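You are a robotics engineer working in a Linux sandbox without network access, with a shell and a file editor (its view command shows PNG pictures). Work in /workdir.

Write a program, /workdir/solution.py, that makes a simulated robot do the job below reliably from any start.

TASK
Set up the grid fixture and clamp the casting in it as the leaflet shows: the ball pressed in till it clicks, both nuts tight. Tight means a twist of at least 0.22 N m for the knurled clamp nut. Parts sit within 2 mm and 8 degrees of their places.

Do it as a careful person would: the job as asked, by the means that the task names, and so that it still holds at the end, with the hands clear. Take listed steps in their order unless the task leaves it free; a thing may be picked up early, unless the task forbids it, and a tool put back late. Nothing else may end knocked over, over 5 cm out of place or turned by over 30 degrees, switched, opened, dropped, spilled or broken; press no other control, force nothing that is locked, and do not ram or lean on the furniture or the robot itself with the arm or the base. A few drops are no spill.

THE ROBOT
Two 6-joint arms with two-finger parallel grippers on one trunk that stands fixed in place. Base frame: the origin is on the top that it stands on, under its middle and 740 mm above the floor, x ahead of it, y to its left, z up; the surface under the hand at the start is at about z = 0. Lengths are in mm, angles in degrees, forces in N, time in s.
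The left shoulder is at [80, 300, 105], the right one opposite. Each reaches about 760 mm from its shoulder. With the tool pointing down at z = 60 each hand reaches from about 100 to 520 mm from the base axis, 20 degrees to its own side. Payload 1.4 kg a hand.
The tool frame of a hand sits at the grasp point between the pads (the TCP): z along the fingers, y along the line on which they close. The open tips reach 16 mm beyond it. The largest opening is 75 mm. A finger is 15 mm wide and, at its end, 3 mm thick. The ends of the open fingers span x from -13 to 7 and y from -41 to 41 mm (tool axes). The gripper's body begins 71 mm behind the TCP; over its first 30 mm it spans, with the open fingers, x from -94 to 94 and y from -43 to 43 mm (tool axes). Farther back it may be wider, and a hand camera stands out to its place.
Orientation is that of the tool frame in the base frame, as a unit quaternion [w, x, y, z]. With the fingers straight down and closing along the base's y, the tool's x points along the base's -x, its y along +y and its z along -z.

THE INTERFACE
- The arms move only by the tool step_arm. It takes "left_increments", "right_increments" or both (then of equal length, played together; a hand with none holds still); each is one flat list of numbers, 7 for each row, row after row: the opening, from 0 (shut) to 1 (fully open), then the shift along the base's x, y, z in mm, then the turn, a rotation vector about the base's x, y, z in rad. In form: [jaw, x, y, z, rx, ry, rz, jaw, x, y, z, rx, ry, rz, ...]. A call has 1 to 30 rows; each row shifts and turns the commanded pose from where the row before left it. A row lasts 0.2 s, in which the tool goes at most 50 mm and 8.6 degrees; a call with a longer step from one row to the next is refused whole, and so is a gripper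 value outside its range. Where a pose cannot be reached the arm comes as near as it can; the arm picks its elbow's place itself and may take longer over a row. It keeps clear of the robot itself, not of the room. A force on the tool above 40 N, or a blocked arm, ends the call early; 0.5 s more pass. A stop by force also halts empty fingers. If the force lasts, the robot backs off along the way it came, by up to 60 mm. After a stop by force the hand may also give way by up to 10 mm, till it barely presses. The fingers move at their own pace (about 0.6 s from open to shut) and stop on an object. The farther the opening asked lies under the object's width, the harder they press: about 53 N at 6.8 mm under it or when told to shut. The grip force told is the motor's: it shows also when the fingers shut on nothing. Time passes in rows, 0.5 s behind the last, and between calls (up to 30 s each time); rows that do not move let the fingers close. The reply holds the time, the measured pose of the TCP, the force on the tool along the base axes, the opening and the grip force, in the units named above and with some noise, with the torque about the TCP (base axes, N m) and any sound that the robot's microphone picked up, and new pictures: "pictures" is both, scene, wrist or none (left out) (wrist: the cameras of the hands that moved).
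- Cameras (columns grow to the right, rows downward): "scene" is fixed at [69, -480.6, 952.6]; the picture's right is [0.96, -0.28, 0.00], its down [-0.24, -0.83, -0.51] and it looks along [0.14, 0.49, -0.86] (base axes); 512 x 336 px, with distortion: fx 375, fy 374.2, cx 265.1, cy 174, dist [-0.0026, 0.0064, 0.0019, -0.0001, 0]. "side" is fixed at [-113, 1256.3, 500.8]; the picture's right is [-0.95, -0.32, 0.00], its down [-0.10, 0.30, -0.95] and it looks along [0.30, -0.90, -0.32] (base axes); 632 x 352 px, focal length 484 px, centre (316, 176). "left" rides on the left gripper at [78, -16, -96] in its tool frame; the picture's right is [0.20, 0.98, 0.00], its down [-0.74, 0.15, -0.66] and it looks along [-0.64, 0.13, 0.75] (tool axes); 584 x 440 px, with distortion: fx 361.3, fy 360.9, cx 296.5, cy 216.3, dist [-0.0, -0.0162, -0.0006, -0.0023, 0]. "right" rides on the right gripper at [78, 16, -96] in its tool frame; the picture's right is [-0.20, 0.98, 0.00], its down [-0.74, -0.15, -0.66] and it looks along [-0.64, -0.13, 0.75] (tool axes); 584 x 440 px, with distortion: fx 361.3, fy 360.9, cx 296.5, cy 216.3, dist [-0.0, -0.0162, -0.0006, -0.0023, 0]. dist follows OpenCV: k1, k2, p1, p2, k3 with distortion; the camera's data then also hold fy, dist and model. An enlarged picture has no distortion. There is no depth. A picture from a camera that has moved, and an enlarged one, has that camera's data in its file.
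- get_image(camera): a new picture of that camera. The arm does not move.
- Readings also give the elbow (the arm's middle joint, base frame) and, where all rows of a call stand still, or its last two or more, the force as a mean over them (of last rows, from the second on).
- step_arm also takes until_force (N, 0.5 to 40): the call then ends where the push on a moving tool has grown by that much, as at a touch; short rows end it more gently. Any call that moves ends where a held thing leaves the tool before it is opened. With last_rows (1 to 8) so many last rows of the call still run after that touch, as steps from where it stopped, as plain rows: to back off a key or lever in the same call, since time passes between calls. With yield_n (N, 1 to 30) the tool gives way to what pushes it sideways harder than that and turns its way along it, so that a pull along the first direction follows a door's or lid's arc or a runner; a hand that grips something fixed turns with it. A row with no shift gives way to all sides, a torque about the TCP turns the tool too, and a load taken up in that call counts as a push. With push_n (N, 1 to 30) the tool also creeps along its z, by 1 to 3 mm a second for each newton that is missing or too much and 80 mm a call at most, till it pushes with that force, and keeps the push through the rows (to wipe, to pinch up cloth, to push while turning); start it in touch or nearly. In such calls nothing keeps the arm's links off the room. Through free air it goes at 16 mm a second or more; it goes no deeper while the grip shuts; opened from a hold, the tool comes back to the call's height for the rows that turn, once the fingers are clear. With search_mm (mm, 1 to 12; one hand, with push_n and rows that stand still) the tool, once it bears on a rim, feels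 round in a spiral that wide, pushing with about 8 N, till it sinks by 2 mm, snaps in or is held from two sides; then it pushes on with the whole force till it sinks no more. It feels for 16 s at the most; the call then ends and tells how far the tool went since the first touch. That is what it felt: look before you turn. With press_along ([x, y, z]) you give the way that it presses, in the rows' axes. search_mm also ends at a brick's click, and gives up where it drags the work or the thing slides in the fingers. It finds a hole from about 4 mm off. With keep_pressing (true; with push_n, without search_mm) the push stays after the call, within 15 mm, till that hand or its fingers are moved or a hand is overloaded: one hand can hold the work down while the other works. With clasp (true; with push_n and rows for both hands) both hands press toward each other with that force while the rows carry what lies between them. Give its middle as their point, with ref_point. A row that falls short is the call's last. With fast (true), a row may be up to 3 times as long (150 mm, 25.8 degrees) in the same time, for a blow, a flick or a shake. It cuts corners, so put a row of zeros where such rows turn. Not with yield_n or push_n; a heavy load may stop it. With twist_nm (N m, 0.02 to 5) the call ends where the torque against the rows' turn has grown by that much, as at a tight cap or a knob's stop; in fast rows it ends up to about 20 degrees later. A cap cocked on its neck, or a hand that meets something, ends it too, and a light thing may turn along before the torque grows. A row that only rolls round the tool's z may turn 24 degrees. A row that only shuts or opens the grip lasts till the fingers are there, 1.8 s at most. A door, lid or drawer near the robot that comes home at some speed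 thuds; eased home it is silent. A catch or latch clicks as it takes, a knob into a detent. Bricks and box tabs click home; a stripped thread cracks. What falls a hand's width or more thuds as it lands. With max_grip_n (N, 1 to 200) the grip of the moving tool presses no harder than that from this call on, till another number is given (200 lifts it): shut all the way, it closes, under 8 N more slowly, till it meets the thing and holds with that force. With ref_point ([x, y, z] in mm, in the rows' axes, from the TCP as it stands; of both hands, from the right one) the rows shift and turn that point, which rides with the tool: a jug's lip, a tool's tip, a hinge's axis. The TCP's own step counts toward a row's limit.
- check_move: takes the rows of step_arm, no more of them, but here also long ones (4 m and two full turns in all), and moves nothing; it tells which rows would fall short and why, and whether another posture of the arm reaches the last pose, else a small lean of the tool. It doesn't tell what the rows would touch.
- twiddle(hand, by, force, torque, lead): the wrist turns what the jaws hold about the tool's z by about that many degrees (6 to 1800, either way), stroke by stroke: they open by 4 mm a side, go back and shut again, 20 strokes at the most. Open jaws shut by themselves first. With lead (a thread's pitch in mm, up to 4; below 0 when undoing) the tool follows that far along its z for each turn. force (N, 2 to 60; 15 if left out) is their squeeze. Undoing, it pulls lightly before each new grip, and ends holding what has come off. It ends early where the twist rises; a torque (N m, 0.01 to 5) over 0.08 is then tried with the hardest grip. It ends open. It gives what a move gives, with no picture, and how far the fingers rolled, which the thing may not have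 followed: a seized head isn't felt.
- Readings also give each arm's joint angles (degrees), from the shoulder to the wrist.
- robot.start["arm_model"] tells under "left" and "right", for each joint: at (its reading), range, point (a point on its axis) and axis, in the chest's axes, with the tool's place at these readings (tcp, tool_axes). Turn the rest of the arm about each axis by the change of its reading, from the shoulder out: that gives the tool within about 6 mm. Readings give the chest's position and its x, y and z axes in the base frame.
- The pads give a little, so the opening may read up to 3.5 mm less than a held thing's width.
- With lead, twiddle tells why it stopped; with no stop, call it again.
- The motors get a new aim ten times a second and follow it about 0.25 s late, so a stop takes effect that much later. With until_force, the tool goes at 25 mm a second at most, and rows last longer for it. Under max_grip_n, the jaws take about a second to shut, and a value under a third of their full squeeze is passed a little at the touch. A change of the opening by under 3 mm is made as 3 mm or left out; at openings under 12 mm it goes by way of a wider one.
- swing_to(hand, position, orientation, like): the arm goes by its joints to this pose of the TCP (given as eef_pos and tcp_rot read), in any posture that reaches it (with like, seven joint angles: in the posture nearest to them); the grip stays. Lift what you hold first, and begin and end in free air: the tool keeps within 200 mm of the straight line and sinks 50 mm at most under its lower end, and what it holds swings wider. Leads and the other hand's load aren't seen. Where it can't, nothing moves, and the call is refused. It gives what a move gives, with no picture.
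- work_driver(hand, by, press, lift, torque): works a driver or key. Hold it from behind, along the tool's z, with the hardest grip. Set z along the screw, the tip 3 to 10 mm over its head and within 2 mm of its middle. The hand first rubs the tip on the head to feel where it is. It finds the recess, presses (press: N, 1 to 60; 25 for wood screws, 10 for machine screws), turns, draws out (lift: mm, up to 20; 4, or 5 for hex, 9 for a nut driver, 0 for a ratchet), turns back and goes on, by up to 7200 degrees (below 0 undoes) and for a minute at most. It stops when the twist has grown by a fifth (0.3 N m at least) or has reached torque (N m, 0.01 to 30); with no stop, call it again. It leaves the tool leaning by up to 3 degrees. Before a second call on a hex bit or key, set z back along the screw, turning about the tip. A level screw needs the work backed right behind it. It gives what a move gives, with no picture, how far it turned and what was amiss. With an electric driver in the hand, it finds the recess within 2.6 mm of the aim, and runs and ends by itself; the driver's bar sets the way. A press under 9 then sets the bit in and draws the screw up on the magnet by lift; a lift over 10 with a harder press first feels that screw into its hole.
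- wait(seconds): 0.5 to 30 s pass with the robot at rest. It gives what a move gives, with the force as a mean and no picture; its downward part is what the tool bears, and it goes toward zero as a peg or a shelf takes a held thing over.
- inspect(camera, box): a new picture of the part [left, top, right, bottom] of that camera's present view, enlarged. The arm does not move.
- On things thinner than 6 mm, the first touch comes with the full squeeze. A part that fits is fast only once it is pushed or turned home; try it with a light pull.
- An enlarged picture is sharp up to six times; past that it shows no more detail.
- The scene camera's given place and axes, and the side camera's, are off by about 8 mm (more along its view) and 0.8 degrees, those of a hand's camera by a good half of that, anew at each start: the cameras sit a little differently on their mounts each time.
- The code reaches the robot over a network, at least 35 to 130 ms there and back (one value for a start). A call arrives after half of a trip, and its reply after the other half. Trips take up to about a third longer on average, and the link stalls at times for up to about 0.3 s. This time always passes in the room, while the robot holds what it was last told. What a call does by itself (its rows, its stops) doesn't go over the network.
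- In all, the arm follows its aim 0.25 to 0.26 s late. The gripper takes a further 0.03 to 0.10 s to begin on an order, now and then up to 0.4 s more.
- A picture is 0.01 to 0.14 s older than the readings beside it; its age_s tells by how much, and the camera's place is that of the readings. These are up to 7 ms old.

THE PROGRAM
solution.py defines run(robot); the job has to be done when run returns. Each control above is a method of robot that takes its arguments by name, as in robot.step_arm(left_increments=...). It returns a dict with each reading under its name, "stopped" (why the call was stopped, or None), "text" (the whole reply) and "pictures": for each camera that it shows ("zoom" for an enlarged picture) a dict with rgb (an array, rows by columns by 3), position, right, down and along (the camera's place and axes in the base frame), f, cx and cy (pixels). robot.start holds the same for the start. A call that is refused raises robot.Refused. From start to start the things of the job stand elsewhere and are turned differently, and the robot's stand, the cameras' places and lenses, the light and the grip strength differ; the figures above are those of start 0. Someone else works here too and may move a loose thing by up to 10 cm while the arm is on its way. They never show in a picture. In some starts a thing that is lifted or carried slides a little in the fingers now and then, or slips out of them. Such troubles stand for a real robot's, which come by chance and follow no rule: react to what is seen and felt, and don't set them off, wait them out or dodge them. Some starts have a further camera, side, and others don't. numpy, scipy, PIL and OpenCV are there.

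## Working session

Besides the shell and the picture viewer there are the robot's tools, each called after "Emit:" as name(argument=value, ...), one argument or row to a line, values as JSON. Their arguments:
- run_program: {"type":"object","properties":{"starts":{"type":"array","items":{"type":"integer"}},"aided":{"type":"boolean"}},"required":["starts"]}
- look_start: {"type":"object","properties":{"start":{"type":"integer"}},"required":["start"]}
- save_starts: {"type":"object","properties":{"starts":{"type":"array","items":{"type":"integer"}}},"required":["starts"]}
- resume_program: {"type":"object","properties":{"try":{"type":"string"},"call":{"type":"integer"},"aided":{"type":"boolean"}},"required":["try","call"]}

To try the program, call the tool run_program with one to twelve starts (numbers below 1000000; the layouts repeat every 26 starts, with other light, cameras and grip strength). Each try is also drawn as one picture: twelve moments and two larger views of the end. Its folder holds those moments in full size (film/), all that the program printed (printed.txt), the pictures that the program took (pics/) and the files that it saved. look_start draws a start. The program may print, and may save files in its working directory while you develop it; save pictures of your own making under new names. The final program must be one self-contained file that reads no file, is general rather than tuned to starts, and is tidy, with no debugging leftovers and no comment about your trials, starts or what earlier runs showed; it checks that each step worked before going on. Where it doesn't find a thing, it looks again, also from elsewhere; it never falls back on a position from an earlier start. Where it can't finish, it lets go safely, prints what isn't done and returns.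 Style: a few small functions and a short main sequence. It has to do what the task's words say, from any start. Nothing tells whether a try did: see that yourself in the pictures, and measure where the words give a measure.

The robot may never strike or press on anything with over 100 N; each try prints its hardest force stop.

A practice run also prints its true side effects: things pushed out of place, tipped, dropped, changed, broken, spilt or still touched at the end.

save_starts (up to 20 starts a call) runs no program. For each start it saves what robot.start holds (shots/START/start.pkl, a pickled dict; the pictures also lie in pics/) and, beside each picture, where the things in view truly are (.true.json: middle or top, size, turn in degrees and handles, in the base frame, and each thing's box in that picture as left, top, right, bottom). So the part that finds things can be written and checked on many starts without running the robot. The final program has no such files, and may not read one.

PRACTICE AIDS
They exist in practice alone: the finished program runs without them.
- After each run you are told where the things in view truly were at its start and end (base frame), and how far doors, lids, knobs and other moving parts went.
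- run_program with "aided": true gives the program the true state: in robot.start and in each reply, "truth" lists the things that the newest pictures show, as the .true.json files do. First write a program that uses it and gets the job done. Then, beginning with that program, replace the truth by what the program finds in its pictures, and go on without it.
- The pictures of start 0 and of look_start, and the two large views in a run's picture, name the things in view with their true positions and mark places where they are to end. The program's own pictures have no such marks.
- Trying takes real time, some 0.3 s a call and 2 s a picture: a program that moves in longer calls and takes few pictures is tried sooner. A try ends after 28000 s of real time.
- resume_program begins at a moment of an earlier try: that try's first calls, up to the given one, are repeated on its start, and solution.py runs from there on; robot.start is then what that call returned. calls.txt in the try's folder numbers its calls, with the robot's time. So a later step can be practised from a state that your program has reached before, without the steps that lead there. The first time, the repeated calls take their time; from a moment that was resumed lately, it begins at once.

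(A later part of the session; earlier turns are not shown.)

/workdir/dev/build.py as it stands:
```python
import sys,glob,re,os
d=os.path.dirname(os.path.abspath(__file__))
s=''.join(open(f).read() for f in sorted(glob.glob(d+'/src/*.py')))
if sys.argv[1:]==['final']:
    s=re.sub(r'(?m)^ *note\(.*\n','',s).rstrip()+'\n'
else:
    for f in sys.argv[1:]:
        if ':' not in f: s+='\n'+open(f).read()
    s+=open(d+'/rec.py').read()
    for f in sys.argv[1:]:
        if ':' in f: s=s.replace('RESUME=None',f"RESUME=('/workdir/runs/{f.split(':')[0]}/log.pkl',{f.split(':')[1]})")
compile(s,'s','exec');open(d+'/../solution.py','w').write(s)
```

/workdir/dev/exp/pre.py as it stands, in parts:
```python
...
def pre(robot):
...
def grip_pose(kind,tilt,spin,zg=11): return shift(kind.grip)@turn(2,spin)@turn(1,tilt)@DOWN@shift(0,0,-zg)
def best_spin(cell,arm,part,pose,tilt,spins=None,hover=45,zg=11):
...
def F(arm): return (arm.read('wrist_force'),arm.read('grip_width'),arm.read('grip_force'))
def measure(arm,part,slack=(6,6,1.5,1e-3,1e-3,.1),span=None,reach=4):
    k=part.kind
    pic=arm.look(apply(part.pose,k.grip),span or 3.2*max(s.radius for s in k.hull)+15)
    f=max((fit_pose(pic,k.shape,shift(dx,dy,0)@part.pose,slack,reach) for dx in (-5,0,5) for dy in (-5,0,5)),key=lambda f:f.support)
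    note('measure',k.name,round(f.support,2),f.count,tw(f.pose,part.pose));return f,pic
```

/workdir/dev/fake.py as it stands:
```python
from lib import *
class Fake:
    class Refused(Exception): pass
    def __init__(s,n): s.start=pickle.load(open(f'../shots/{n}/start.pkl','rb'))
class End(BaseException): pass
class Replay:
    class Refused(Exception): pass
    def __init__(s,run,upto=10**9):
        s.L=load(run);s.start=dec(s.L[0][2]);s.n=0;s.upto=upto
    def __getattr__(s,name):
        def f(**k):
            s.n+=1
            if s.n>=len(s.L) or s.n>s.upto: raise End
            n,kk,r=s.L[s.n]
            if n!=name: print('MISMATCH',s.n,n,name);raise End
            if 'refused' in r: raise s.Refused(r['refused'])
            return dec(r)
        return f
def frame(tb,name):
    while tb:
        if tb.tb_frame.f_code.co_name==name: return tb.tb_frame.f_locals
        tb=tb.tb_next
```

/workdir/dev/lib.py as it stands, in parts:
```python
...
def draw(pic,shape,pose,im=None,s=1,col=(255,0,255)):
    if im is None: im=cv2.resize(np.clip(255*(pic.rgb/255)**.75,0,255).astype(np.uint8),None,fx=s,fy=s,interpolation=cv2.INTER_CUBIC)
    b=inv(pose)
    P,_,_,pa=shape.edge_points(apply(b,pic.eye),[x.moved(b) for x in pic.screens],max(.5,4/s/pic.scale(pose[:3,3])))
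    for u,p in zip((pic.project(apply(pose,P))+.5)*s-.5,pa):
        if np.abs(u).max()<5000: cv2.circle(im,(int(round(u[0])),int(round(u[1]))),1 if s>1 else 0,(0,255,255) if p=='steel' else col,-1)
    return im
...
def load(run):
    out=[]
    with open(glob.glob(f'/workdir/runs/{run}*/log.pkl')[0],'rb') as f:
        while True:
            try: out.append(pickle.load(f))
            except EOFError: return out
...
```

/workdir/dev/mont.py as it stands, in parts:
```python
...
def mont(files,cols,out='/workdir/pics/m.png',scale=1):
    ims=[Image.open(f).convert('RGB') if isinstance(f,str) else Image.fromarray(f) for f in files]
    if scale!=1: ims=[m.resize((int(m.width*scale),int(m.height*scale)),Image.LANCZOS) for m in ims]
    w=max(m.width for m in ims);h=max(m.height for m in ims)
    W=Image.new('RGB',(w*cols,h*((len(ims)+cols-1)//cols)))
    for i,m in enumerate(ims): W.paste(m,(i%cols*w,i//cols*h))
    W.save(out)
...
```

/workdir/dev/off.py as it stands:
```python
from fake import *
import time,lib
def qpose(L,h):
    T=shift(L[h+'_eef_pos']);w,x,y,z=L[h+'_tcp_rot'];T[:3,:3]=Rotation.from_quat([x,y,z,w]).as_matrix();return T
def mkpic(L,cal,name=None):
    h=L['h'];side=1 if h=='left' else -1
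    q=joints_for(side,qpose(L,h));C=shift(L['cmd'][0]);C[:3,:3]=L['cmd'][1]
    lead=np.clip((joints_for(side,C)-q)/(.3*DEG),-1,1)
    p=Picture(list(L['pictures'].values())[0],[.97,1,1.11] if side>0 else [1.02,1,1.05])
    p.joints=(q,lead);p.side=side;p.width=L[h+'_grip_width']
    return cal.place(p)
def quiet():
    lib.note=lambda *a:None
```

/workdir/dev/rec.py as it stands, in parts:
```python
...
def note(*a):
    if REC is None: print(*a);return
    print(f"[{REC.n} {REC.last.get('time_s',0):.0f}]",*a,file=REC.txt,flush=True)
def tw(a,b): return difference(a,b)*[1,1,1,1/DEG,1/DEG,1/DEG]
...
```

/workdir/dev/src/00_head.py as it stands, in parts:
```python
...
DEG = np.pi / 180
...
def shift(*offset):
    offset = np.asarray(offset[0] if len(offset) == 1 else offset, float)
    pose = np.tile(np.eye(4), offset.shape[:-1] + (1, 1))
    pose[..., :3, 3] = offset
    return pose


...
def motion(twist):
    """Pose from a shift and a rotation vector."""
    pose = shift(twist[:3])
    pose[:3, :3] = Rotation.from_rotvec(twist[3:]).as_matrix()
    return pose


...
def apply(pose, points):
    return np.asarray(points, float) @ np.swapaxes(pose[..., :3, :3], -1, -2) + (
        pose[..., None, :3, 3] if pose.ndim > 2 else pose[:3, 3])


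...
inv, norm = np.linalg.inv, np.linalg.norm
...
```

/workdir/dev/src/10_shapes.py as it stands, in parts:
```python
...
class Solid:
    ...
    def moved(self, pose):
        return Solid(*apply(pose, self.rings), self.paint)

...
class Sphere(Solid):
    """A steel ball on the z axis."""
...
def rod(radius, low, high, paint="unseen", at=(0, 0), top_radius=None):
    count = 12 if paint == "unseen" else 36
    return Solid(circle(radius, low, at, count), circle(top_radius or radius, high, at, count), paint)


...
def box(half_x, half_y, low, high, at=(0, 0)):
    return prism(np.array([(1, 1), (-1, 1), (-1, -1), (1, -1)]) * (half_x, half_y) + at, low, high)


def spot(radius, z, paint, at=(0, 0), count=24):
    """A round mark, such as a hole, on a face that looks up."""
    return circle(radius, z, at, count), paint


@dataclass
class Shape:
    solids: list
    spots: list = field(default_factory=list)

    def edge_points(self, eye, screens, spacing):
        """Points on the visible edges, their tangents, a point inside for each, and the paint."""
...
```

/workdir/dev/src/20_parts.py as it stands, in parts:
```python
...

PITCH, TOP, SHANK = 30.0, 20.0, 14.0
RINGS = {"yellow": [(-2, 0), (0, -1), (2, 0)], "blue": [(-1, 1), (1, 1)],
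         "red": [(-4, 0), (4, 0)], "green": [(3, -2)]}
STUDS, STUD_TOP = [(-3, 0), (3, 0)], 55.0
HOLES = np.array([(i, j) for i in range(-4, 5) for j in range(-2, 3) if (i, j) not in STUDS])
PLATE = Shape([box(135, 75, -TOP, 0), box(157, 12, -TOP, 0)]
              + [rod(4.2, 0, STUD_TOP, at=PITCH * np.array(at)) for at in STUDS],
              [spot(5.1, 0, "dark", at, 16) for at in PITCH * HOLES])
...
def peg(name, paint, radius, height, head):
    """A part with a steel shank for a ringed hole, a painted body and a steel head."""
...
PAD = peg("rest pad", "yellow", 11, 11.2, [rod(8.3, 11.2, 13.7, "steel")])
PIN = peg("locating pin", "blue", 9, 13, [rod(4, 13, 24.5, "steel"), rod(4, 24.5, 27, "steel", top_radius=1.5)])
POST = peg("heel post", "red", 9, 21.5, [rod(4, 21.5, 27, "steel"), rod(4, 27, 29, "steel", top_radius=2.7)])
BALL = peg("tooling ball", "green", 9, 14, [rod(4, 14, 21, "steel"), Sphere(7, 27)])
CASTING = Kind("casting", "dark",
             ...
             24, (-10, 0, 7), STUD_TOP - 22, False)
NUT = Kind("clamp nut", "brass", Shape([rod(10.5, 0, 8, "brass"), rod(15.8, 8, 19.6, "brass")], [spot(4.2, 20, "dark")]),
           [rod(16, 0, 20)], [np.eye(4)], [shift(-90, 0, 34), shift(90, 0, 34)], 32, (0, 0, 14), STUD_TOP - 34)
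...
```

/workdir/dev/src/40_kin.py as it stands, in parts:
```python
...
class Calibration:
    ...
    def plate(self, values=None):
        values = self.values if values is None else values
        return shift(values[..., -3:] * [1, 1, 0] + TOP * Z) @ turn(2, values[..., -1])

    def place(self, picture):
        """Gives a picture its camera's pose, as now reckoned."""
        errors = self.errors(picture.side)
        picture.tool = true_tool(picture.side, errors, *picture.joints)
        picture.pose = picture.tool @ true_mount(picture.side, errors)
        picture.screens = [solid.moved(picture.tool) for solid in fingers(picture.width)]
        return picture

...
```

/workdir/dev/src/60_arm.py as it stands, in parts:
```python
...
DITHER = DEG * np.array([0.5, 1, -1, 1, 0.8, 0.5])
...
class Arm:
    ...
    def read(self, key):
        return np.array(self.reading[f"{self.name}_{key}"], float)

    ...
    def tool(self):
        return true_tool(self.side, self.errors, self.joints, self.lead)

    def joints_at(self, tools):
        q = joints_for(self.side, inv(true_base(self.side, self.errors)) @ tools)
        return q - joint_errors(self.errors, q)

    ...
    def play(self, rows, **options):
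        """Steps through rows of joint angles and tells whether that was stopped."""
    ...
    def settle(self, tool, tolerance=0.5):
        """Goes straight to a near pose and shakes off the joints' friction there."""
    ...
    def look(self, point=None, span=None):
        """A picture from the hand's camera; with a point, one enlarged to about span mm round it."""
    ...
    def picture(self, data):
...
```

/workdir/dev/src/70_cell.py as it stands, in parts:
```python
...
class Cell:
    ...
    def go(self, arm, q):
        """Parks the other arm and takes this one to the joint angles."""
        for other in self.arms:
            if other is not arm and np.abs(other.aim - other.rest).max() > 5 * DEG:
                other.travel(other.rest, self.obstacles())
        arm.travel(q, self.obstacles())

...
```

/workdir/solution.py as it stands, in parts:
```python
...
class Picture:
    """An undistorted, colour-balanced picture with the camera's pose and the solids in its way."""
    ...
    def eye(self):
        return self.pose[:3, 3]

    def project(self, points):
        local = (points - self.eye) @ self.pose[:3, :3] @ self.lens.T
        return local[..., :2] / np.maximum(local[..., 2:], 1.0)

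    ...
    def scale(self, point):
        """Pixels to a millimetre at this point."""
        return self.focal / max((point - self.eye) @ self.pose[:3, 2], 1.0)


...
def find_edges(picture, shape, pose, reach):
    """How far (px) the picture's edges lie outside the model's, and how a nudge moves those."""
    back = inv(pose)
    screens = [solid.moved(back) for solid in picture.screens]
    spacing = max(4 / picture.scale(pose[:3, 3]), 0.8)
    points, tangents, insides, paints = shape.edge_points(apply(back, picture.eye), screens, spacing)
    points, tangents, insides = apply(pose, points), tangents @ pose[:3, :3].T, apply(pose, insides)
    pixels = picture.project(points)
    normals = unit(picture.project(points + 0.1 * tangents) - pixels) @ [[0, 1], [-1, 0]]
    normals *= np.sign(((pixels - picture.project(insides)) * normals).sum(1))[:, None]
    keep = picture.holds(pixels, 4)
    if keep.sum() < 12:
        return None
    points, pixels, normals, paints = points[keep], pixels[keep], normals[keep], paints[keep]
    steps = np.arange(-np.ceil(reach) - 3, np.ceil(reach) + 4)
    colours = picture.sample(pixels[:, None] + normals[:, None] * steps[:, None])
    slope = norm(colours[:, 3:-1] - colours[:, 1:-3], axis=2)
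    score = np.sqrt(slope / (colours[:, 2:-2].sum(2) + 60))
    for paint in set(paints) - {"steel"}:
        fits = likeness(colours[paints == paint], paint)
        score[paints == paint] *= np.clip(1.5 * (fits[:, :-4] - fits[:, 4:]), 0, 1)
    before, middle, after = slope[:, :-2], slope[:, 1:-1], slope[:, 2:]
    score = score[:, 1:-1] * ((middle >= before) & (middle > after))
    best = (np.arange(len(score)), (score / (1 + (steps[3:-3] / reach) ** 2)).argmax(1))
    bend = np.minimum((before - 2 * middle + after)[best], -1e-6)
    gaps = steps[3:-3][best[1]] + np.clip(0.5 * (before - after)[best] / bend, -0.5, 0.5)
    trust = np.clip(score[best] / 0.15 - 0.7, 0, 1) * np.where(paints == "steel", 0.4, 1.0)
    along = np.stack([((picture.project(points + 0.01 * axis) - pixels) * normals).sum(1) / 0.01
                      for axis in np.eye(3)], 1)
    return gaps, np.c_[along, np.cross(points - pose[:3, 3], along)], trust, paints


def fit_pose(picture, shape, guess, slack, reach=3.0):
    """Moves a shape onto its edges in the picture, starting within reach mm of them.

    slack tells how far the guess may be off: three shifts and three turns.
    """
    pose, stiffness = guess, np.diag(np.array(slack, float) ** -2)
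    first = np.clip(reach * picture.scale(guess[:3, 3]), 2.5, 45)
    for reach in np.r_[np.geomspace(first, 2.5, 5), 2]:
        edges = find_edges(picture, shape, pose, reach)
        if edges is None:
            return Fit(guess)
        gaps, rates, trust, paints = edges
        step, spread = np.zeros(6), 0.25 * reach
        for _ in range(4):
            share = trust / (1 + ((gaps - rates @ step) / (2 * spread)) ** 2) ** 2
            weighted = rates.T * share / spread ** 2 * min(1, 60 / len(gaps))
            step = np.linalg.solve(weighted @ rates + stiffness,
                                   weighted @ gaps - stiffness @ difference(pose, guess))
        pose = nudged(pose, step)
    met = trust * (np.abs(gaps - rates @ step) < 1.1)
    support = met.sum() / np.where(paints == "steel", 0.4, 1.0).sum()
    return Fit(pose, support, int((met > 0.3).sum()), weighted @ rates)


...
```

View /workdir/pics/m.png

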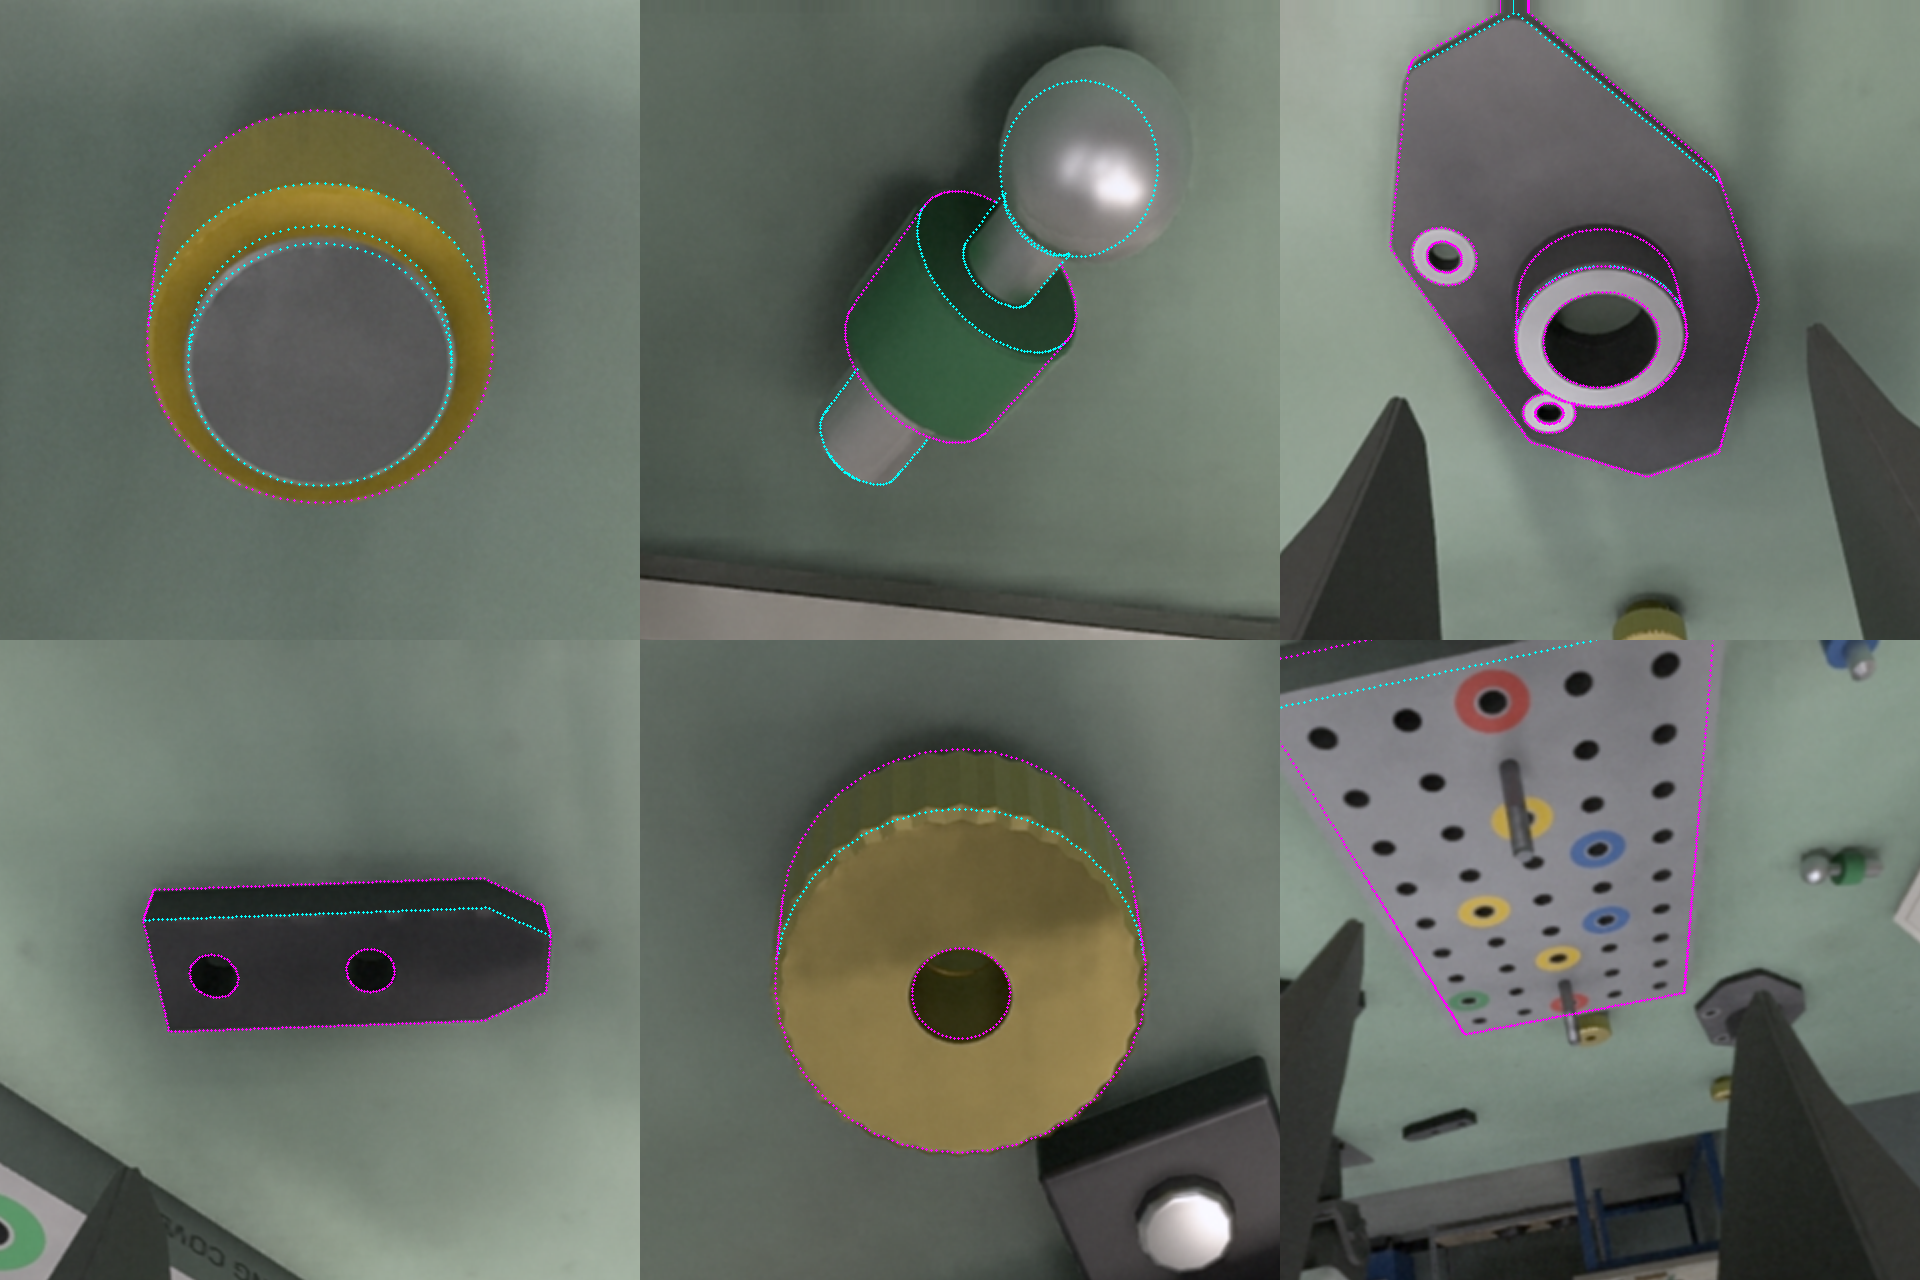

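```bash
cd /workdir/dev; python3 - <<'E'
s=open('src/30_picture.py').read()
s=s.replace('''    """How far (px) the picture's edges lie outside the model's, and how a nudge moves those."""''','''    """How many grains the picture's edges lie outside the model's, and how a nudge moves those."""''')
s=s.replace('''    spacing = max(4 / picture.scale(pose[:3, 3]), 0.8)
    points, tangents, insides, paints = shape.edge_points(apply(back, picture.eye), screens, spacing)''','''    grain = picture.grain(pose[:3, 3])
    points, tangents, insides, paints = shape.edge_points(apply(back, picture.eye), screens, 3.5 * grain)
    pixel = grain * picture.scale(pose[:3, 3])''')
s=s.replace("normals[:, None] * steps[:, None])","normals[:, None] * steps[:, None] * pixel)")
s=s.replace(".sum(1) / 0.01\n",".sum(1) / 0.01 / pixel\n")
s=s.replace("first = np.clip(reach * picture.scale(guess[:3, 3]), 2.5, 45)","first = np.clip(reach / picture.grain(guess[:3, 3]), 2.5, 45)")
s=s.replace('''1.0)


@dataclass
class Fit:''','''1.0)

    def grain(self, point):
        """The finest detail worth looking for at this point, in mm."""
        return max(1 / self.scale(point), 0.22)


@dataclass
class Fit:''')
open('src/30_picture.py','w').write(s)
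E
cat > t13.py <<'E'
from off import *
quiet();note=lib.note
def cost(pics,S,poses,slack):
    c=0;out=[]
    for pic,pose in zip(pics,poses):
        f=fit_pose(pic,S,pose,slack,reach=.8)
        g,r,t,pa=find_edges(pic,S,f.pose,4)
        c-=(t/np.where(pa=='steel',.4,1)*np.exp(-g**2/2/.8**2)).mean();out.append(f.pose)
    return c,out
def opt(pics,mk,p,poses,free,slack):
    p=np.array(p,float)
    c,f=cost(pics,mk(p),poses,slack)
    for st in (1,.5,.25,.12):
        for it in range(2):
          for i in free:
            for s in (st,-st):
                while True:
                    q=p.copy();q[i]+=s
                    c2,f2=cost(pics,mk(q),f,slack)
                    if c2<c-1e-4: p,c,f=q,c2,f2
                    else: break
    print(p,c,[x[:3,3] for x in f]);return p,f
if __name__=='__main__':
    exec(open('exp/pre.py').read());cell=pre(Replay('010_start0'))
    M=[]
    for k,pose,d in pickle.load(open('m10.pkl','rb')):
        p=Picture.__new__(Picture);p.__dict__=d;M.append((pose,p))
    ims=[]
    mk=lambda p:peg('b','green',9,p[0],[rod(p[1],p[0],34-2*p[2]+1,'steel'),Sphere(p[2],34-p[2])]).shape
    pose,pic=M[1]
    p,f=opt([pic],mk,[13,4,8],[shift(-3,-1,4)@pose],[0,1,2],(6,6,6,.03,.03,.1));ims.append(draw(pic,mk(p),f[0]))
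    def mk(p):
        b=box(p[0],p[1],-p[2],0);b.paint='steel';return Shape([b])
    P=[cell.calibration.place(x) for x in cell.pictures[1:]]
    T=[fit_pose(x,PLATE,cell.plate,[5]*3+[.03]*3,2).pose for x in P]
    p,f=opt(P,mk,[138,78,21],T,[0,1,2],[1e-3]*3+[1e-5]*3);ims.append(draw(P[4],mk(p),f[4]))
    mk=lambda p:Shape([rod(p[0],0,p[1],'steel',(x,0)) for x in (-90,90)])
    p,f=opt(P,mk,[4,57],T,[1,0],[1e-3]*3+[1e-5]*3);ims.append(draw(P[5],mk(p),f[5]))
    cal=pickle.load(open('cal_all.pkl','rb'));LOGS=pickle.load(open('../runs/006_start0/log.pkl','rb'))
    pic=mkpic(LOGS[13],cal);T=fit_pose(pic,PLATE,cal.plate(),[5]*3+[.01]*3,3).pose
    p,f=opt([pic],mk,p,[T],[1,0],[1e-3]*3+[1e-5]*3);ims.append(draw(pic,mk(p),f[0]))
    mk=lambda p:peg('b','red',9,p[0],[rod(p[1],p[0],29-p[2],'steel'),rod(p[1],29-p[2],29,'steel',top_radius=p[3])]).shape
    pic=mkpic(LOGS[6],cal);T=fit_pose(pic,POST.shape,shift(435,305,12),(6,6,3,.01,.01,.01),4).pose
    p,f=opt([pic],mk,[21,4,2,2.7],[T],[0,1,2,3],(6,6,6,.01,.01,.01));ims.append(draw(pic,mk(p),f[0]))
    mk=lambda p:Shape([rod(p[0],0,p[1],'brass'),rod(p[2],p[1],p[4],'brass')],[spot(p[3],20,'dark')])
    P=[mkpic(LOGS[19],cal),mkpic(LOGS[22],cal),M[4][1]]
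    T=[max((fit_pose(x,NUT.shape,shift(499+dx,-332+dy,-2),(6,6,3,.01,.01,.01),4) for dx in (-5,0,5) for dy in (-5,0,5)),key=lambda f:f.support).pose for x in P[:2]]+[M[4][0]]
    p,f=opt(P,mk,[10.5,8,15.8,4.3,19.6],T,[0,1,3,4],(6,6,6,.01,.01,.01));ims.append(draw(P[0],mk(p),f[0]))
    mont(ims,3)
E
time python3 t13.py
```

```text
[12.25  3.62  8.  ] -0.5970308235736339 [array([544.55,  28.93,   6.75])]
[140.12  80.    22.  ] -8.844268038908625 [array([360.35,  69.84,  20.17]), array([360.42,  70.15,  20.18]), array([360.79,  70.09,  19.47]), array([360.67,  69.87,  19.84]), array([359.8 ,  69.33,  19.2 ]), array([360.97,  69.53,  20.08]), array([360.15,  70.17,  19.85]), array([360.14,  70.31,  19.93]), array([360.91,  69.6 ,  20.1 ]), array([360.93,  69.96,  20.05]), array([360.57,  69.68,  20.33]), array([360.73,  69.74,  19.78])]
[ 4.   57.63] -6.125287135233643 [array([360.35,  69.84,  20.17]), array([360.42,  70.15,  20.18]), array([360.79,  70.09,  19.47]), array([360.67,  69.87,  19.84]), array([359.8 ,  69.33,  19.2 ]), array([360.97,  69.53,  20.08]), array([360.15,  70.17,  19.85]), array([360.14,  70.31,  19.93]), array([360.91,  69.6 ,  20.1 ]), array([360.93,  69.96,  20.05]), array([360.57,  69.68,  20.33]), array([360.73,  69.74,  19.78])]
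[ 3.88 57.38] -0.5986470312785167 [array([360.42,  71.91,  19.71])]
[20.76  3.1   2.    2.41] -0.7901884588715574 [array([436.25, 305.02,  12.06])]
[ 9.75  8.62 15.8   4.3  19.1 ] -2.067972401356362 [array([ 498.2 , -332.42,    0.89]), array([ 499.35, -332.65,   -0.12]), array([ 372.7 , -119.32,   -2.51])]
real	0m41.850s
user	0m33.176s
sys	0m0.196s
```

View /workdir/pics/m.png

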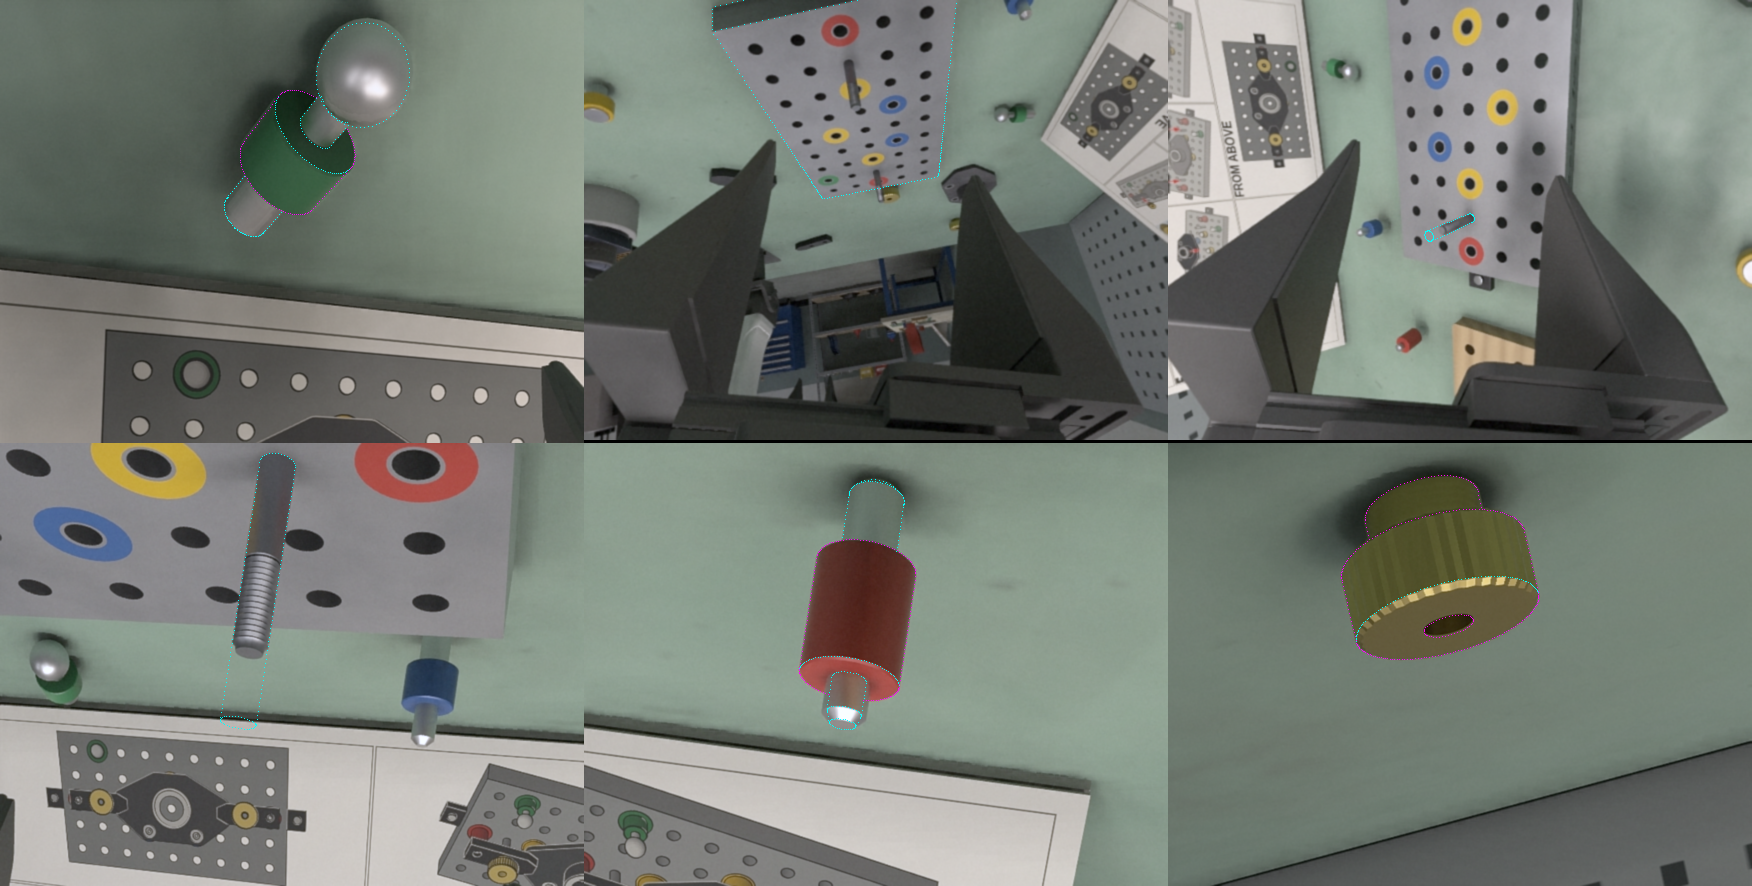

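```bash
cd /workdir/dev; python3 - <<'E'
s=open('src/20_parts.py').read()
s=s.replace("30.0, 20.0, 14.0","30.0, 22.0, 14.0").replace("(3, 0)], 55.0","(3, 0)], 45.0").replace("box(135, 75, -TOP, 0), box(157, 12, -TOP, 0)","box(140, 80, -TOP, 0), box(160, 12, -TOP, 0)")
s=s.replace('9, 21.5, [rod(4, 21.5, 27','9, 21, [rod(4, 21, 27').replace('9, 14, [rod(4, 14, 21, "steel"), Sphere(7, 27)]','9, 12.2, [rod(3.6, 12.2, 19, "steel"), Sphere(8, 26)]')
s=s.replace('rod(10.5, 0, 8, "brass"), rod(15.8, 8, 19.6, "brass")], [spot(4.2, 20','rod(9.9, 0, 8.5, "brass"), rod(15.8, 8.5, 19.3, "brass")], [spot(4.3, 20')
open('src/20_parts.py','w').write(s)
s=open('src/30_picture.py').read()
s=s.replace('''def fit_pose(picture, shape, guess, slack, reach=3.0):''','''def fit_pose(picture, shape, guess, slack, reach=3.0, axes=np.eye(4)):''')
s=s.replace("three shifts and three turns.","three shifts and three turns, in these axes.")
s=s.replace("    pose, stiffness = guess, np.diag(np.array(slack, float) ** -2)","    axes = np.kron(np.eye(2), axes[:3, :3])\n    pose, stiffness = guess, axes @ np.diag(np.array(slack, float) ** -2) @ axes.T")
open('src/30_picture.py','w').write(s)
E
cat > t14.py <<'E'
from t13 import *
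cal=pickle.load(open('cal_all.pkl','rb'));LOGS=pickle.load(open('../runs/006_start0/log.pkl','rb'))
pic=mkpic(LOGS[13],cal);T=fit_pose(pic,PLATE,shift(0,0,-2)@cal.plate(),[5]*3+[.01]*3,3).pose
for z in (20,21,22,43,44,45,46): print(z,pic.project(apply(T,[-90,0,z])))
E
python3 t14.py
cat >> exp/pre.py <<'E'
def glide(arm,tools,a=1.0,tail=8,**k):
    rows=arm.joints_at(np.array(tools));n=len(rows)
    amp=np.r_[[a]*n,np.linspace(a,.4,tail),0];amp*=(-1)**np.arange(len(amp))
    return arm.play(np.vstack([rows,[rows[-1]]*(tail+1)])+amp[:,None]*DITHER,**k)
def down(T,z0,z1,n): return [shift(0,0,z)@T for z in np.linspace(z0,z1,n+1)[1:]]
def jaw(arm,w,n=3,**k):
    arm.opening=w;arm.play(np.array([arm.aim]*n),**k)
def pick(cell,arm,part,tilt,spins=None,zg=11,**k):
    kind=part.kind;spin=best_spin(cell,arm,part,part.pose,tilt,spins,zg=zg)
    G=grip_pose(kind,tilt*DEG,spin,zg);arm.opening=min(75,kind.width+24)
    cell.go(arm,arm.joints_at(shift(0,0,45)@part.pose@G));arm.settle(shift(0,0,45)@part.pose@G,9)
    f,_=measure(arm,part,(6,6,1,1e-3,1e-3,1e-3 if kind.round and part.pose[2,2]>.5 else .1));part.pose=f.pose;T=part.pose@G
    glide(arm,down(T,45,0,10),1.2,12);note('at grip',tw(arm.tool,T),F(arm))
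    jaw(arm,0,5,**k);note('shut',tw(arm.tool,T),F(arm))
    held=inv(arm.tool)@part.pose
    arm.play(arm.joints_at(np.array(down(T,0,45,4))));note('lifted',tw(arm.tool,T),F(arm))
    cell.parts.remove(part);arm.load=[s.moved(held) for s in kind.hull]
    return inhand(arm,kind,held),spin
def inhand(arm,kind,held):
    pic=arm.look(apply(arm.tool@held,kind.grip),2.6*max(s.radius for s in kind.hull)+25)
    f=fit_pose(pic,kind.shape,pic.tool@held,[2,1,2,1*DEG,4*DEG,1*DEG],3,pic.tool)
    h=inv(pic.tool)@f.pose;note('in hand',round(f.support,2),f.count,tw(h,held),'origin',h[:3,3]);PICS.append((pic,kind.shape,f.pose))
    return h
PICS=[]
def local_plate(cell,arm,held=None,kind=None):
    pic=arm.look()
    if kind: pic.screens+=[s.moved(pic.tool@held) for s in kind.hull]
    pic.screens+=[s.moved(p.pose) for p in cell.parts if p.seated for s in p.kind.hull]
    f=fit_pose(pic,PLATE,cell.plate,[3]*3+[.5*DEG]*3,2.5);note('local plate',round(f.support,2),f.count,tw(f.pose,cell.plate));PICS.append((pic,PLATE,f.pose))
    return f.pose
def spun(P,tool_nominal,held):
    """tool pose that puts the held round part's axis on P's, with least change"""
    cur=tool_nominal@held;v=np.cross(cur[:3,2],P[:3,2]);c=motion(np.r_[0,0,0,v])@cur;c[:3,3]=P[:3,3]
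    return c@inv(held)
E
cat > exp/e2.py <<'E'
def run(robot):
    cell=pre(robot);L,R=cell.arms
    note('calibrated')
    part=cell.parts[1];arm=L
    held,_=pick(cell,arm,part,0)
    place=PAD.places[0];P=cell.plate@place
    T=P@grip_pose(PAD,0,best_spin(cell,arm,part,P,0))
    T=spun(P,T,held)
    cell.go(arm,arm.joints_at(shift(0,0,50)@T));glide(arm,down(T,50,20,8),1.3,14);arm.aim=arm.joints
    held=inhand(arm,PAD,held);P=local_plate(cell,arm,held,PAD)@place;T=spun(P,T,held)
    note('HOVER')
    for off in [(0,0),(1,0),(0,1.8),(-2.5,0)]:
        T2=shift(*off,0)@T
        arm.settle(shift(0,0,18)@T2,9);note('off',off,tw(arm.tool,T),F(arm))
        glide(arm,down(T2,18,3,20),1.0,4);note('  down',tw(arm.tool,T),F(arm))
        glide(arm,down(T2,3,20,6),1.0,0)
        held2=inhand(arm,PAD,held)
    T2=shift(-2,1.5,0)@T
    arm.settle(shift(0,0,16)@T2,9);note('search from',tw(arm.tool,T),F(arm))
    arm.play(np.array([arm.aim]*3),push_n=8,search_mm=5);note('searched',tw(arm.tool,T),F(arm))
    inhand(arm,PAD,held)
    jaw(arm,40,4);note('open',tw(arm.tool,T),F(arm));arm.load=[]
    arm.aim=arm.joints;arm.play(arm.joints_at(np.array(down(arm.tool,0,45,4))))
    part.pose=P;measure(arm,part,(2,2,5,.02,.02,.001))
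E
python3 build.py exp/pre.py exp/e2.py
```

```text
20 [263.67 110.52]
21 [262.98 115.01]
22 [262.29 119.5 ]
43 [247.82 214.13]
44 [247.13 218.65]
45 [246.43 223.18]
46 [245.74 227.71]
```

Emit:
run_program(
  starts=[0],
)

```text
start 0: the program ran to its end; ended at 210 s after 78 calls; force stops 0; side effects: none; picture: runs/011_start0/film.png
truly, at the start (base frame, mm): yellow rest pad middle [415.0, 449.0, 14.0], turned -64.0 degrees; yellow rest pad middle [190.0, 254.0, 14.0], turned -18.0 degrees; yellow rest pad middle [154.0, 162.0, 14.0], turned 31.0 degrees; blue locating pin middle [473.0, 181.0, 21.0], turned 113.0 degrees; blue locating pin middle [255.0, 358.0, 21.0], turned 153.0 degrees; red heel post middle [428.0, 298.0, 22.0], turned -160.0 degrees; red heel post middle [166.0, 434.0, 22.0], turned -19.0 degrees; bearing cover casting middle [490.0, -173.0, 13.0], turned 104.0 degrees; black strap clamp middle [194.0, -298.0, 6.0], turned -164.0 degrees; black strap clamp middle [189.0, -10.0, 6.0], turned 139.0 degrees; green tooling ball middle [514.0, 18.0, 9.0], turned 165.0 degrees; knurled clamp nut middle [359.0, -123.0, 10.0], turned 37.0 degrees; knurled clamp nut middle [482.0, -339.0, 10.0], turned -157.0 degrees; locator block middle [330.0, 360.0, 9.0], turned -90.0 degrees; fixture leaflet middle [662.0, 151.0, 133.0], turned -89.0 degrees
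truly, at the end (base frame, mm): yellow rest pad middle [415.0, 449.0, 14.0], turned -64.0 degrees; yellow rest pad middle [350.0, 125.0, 22.0], turned -74.0 degrees; yellow rest pad middle [154.0, 162.0, 14.0], turned 31.0 degrees; blue locating pin middle [473.0, 181.0, 21.0], turned 113.0 degrees; blue locating pin middle [255.0, 358.0, 21.0], turned 153.0 degrees; red heel post middle [428.0, 298.0, 22.0], turned -160.0 degrees; red heel post middle [166.0, 434.0, 22.0], turned -19.0 degrees; bearing cover casting middle [490.0, -173.0, 13.0], turned 104.0 degrees; black strap clamp middle [194.0, -298.0, 6.0], turned -164.0 degrees; black strap clamp middle [189.0, -10.0, 6.0], turned 139.0 degrees; green tooling ball middle [514.0, 18.0, 9.0], turned 165.0 degrees; knurled clamp nut middle [359.0, -123.0, 10.0], turned 37.0 degrees; knurled clamp nut middle [482.0, -339.0, 10.0], turned -157.0 degrees; locator block middle [330.0, 360.0, 9.0], turned -90.0 degrees; fixture leaflet middle [662.0, 151.0, 133.0], turned -89.0 degrees
calls 78 real 388 cpu 5
```

```bash
cd /workdir; grep -v '] plate' runs/011_start0/notes.txt | cut -c1-260
```

```text
[44 0] calibrated
[44 0] spin 0.0 room 19.512399027702454 gap 11.785740357311042 q [-14.66 -15.29 139.88  57.03  -0.44 -15.2 ]
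[48 0] measure rest pad 0.74 223 [0.75 0.97 0.54 0.   0.   0.  ]
[49 118] at grip [ 0.95 -0.2   0.55 -0.26 -0.33 -0.03] (array([ 2.3, -0.5, -0.1]), array(45.9), array(0.2))
[50 120] shut [ 1.08  0.22  0.55 -0.26 -0.33  0.02] (array([ 1.4, -0.9, -0.3]), array(20.4), array(52.7))
[51 122] lifted [ 0.11  0.08 41.98 -0.05  0.36 -0.15] (array([-1.6, -0.5, -2.8]), array(20.4), array(52.7))
[52 0] in hand 0.79 194 [-0.39  0.13 -0.04 -0.05  0.03 -0.12] origin [ 0.8   0.02 18.5 ]
[52 0] spin 29.999999999999996 room 14.89320446099803 gap 2.0321579513945167 q [-33.85  26.48  91.18  63.48  -0.01  25.81]
[55 0] in hand 0.75 217 [ 0.1  -0.06 -0.12  0.16  0.   -0.07] origin [ 0.9  -0.04 18.38]
[56 0] local plate 1.0 882 [-0.4  -0.14 -0.29  0.08  0.06 -0.09]
[56 0] HOVER
[57 136] off (0, 0) [-0.13  0.49 18.04  0.13  0.09 -0.09] (array([-3.3,  2.4, -1. ]), array(20.4), array(53.7))
[58 142]   down [-0.13 -0.41  5.23  0.02 -0.09  0.2 ] (array([-1.7,  2.3, -0.6]), array(20.4), array(53.5))
[60 0] in hand 0.75 216 [-0.   -0.02  0.    0.2  -0.09 -0.08] origin [ 0.89 -0.06 18.38]
[61 149] off (1, 0) [ 1.9  -0.67 17.56 -0.14 -0.15  0.16] (array([ 1.8, -1.6, -0.6]), array(20.4), array(53.))
[62 154]   down [ 1.28  0.06 13.89 -0.28 -0.85 -0.22] (array([ 0.8, -0.1,  4.7]), array(20.4), array(52.7))
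[64 0] in hand 0.73 211 [ 0.01 -0.1  -0.01  0.27 -0.13 -0.03] origin [ 0.9  -0.14 18.37]
[65 162] off (0, 1.8) [-0.13  1.69 18.38  0.07 -0.01 -0.09] (array([ 1.2, -1.1,  0. ]), array(20.4), array(53.2))
[66 167]   down [ 0.06  0.69  3.58 -0.33 -0.05  0.05] (array([ 0.8, -0.1, -0.8]), array(20.4), array(53.2))
[68 0] in hand 0.72 212 [-0.08 -0.04  0.09  0.13 -0.19 -0.04] origin [ 0.81 -0.08 18.48]
[69 174] off (-2.5, 0) [-2.83  0.73 18.05  0.02  0.15  0.16] (array([-0.2,  0.6, -0.2]), array(20.4), array(53.2))
[70 180]   down [-1.22 -0.92  5.7  -0.07 -0.7  -0.31] (array([0.3, 0. , 0.3]), array(20.4), array(53.1))
[72 0] in hand 0.75 213 [-0.03 -0.04  0.06  0.08 -0.12 -0.05] origin [ 0.86 -0.08 18.44]
[73 187] search from [-1.81  0.56 16.27  0.02 -0.11 -0.25] (array([ 1.2, -0.6,  0.7]), array(20.4), array(53.))
[74 206]   > step_arm None ['the left tool went since the first touch: [0.9, -0.3, -0.1]']
[74 206] searched [ 0.32 -1.73 -0.38 -0.07  0.19  0.16] (array([-2.1,  1.7,  8.9]), array(20.4), array(52.9))
[75 0] in hand 0.58 174 [ 1.75 -0.25 -1.91 -0.02  3.69 -0.04] origin [ 2.64 -0.29 16.47]
[76 208] open [-0.02 -0.55  0.84 -0.11  0.34  0.21] (array([-1.8,  1.2,  0. ]), array(40.5), array(0.))
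[78 0] measure rest pad 0.56 193 [-1.33 -1.13  0.63  0.17  0.2   0.  ]
```

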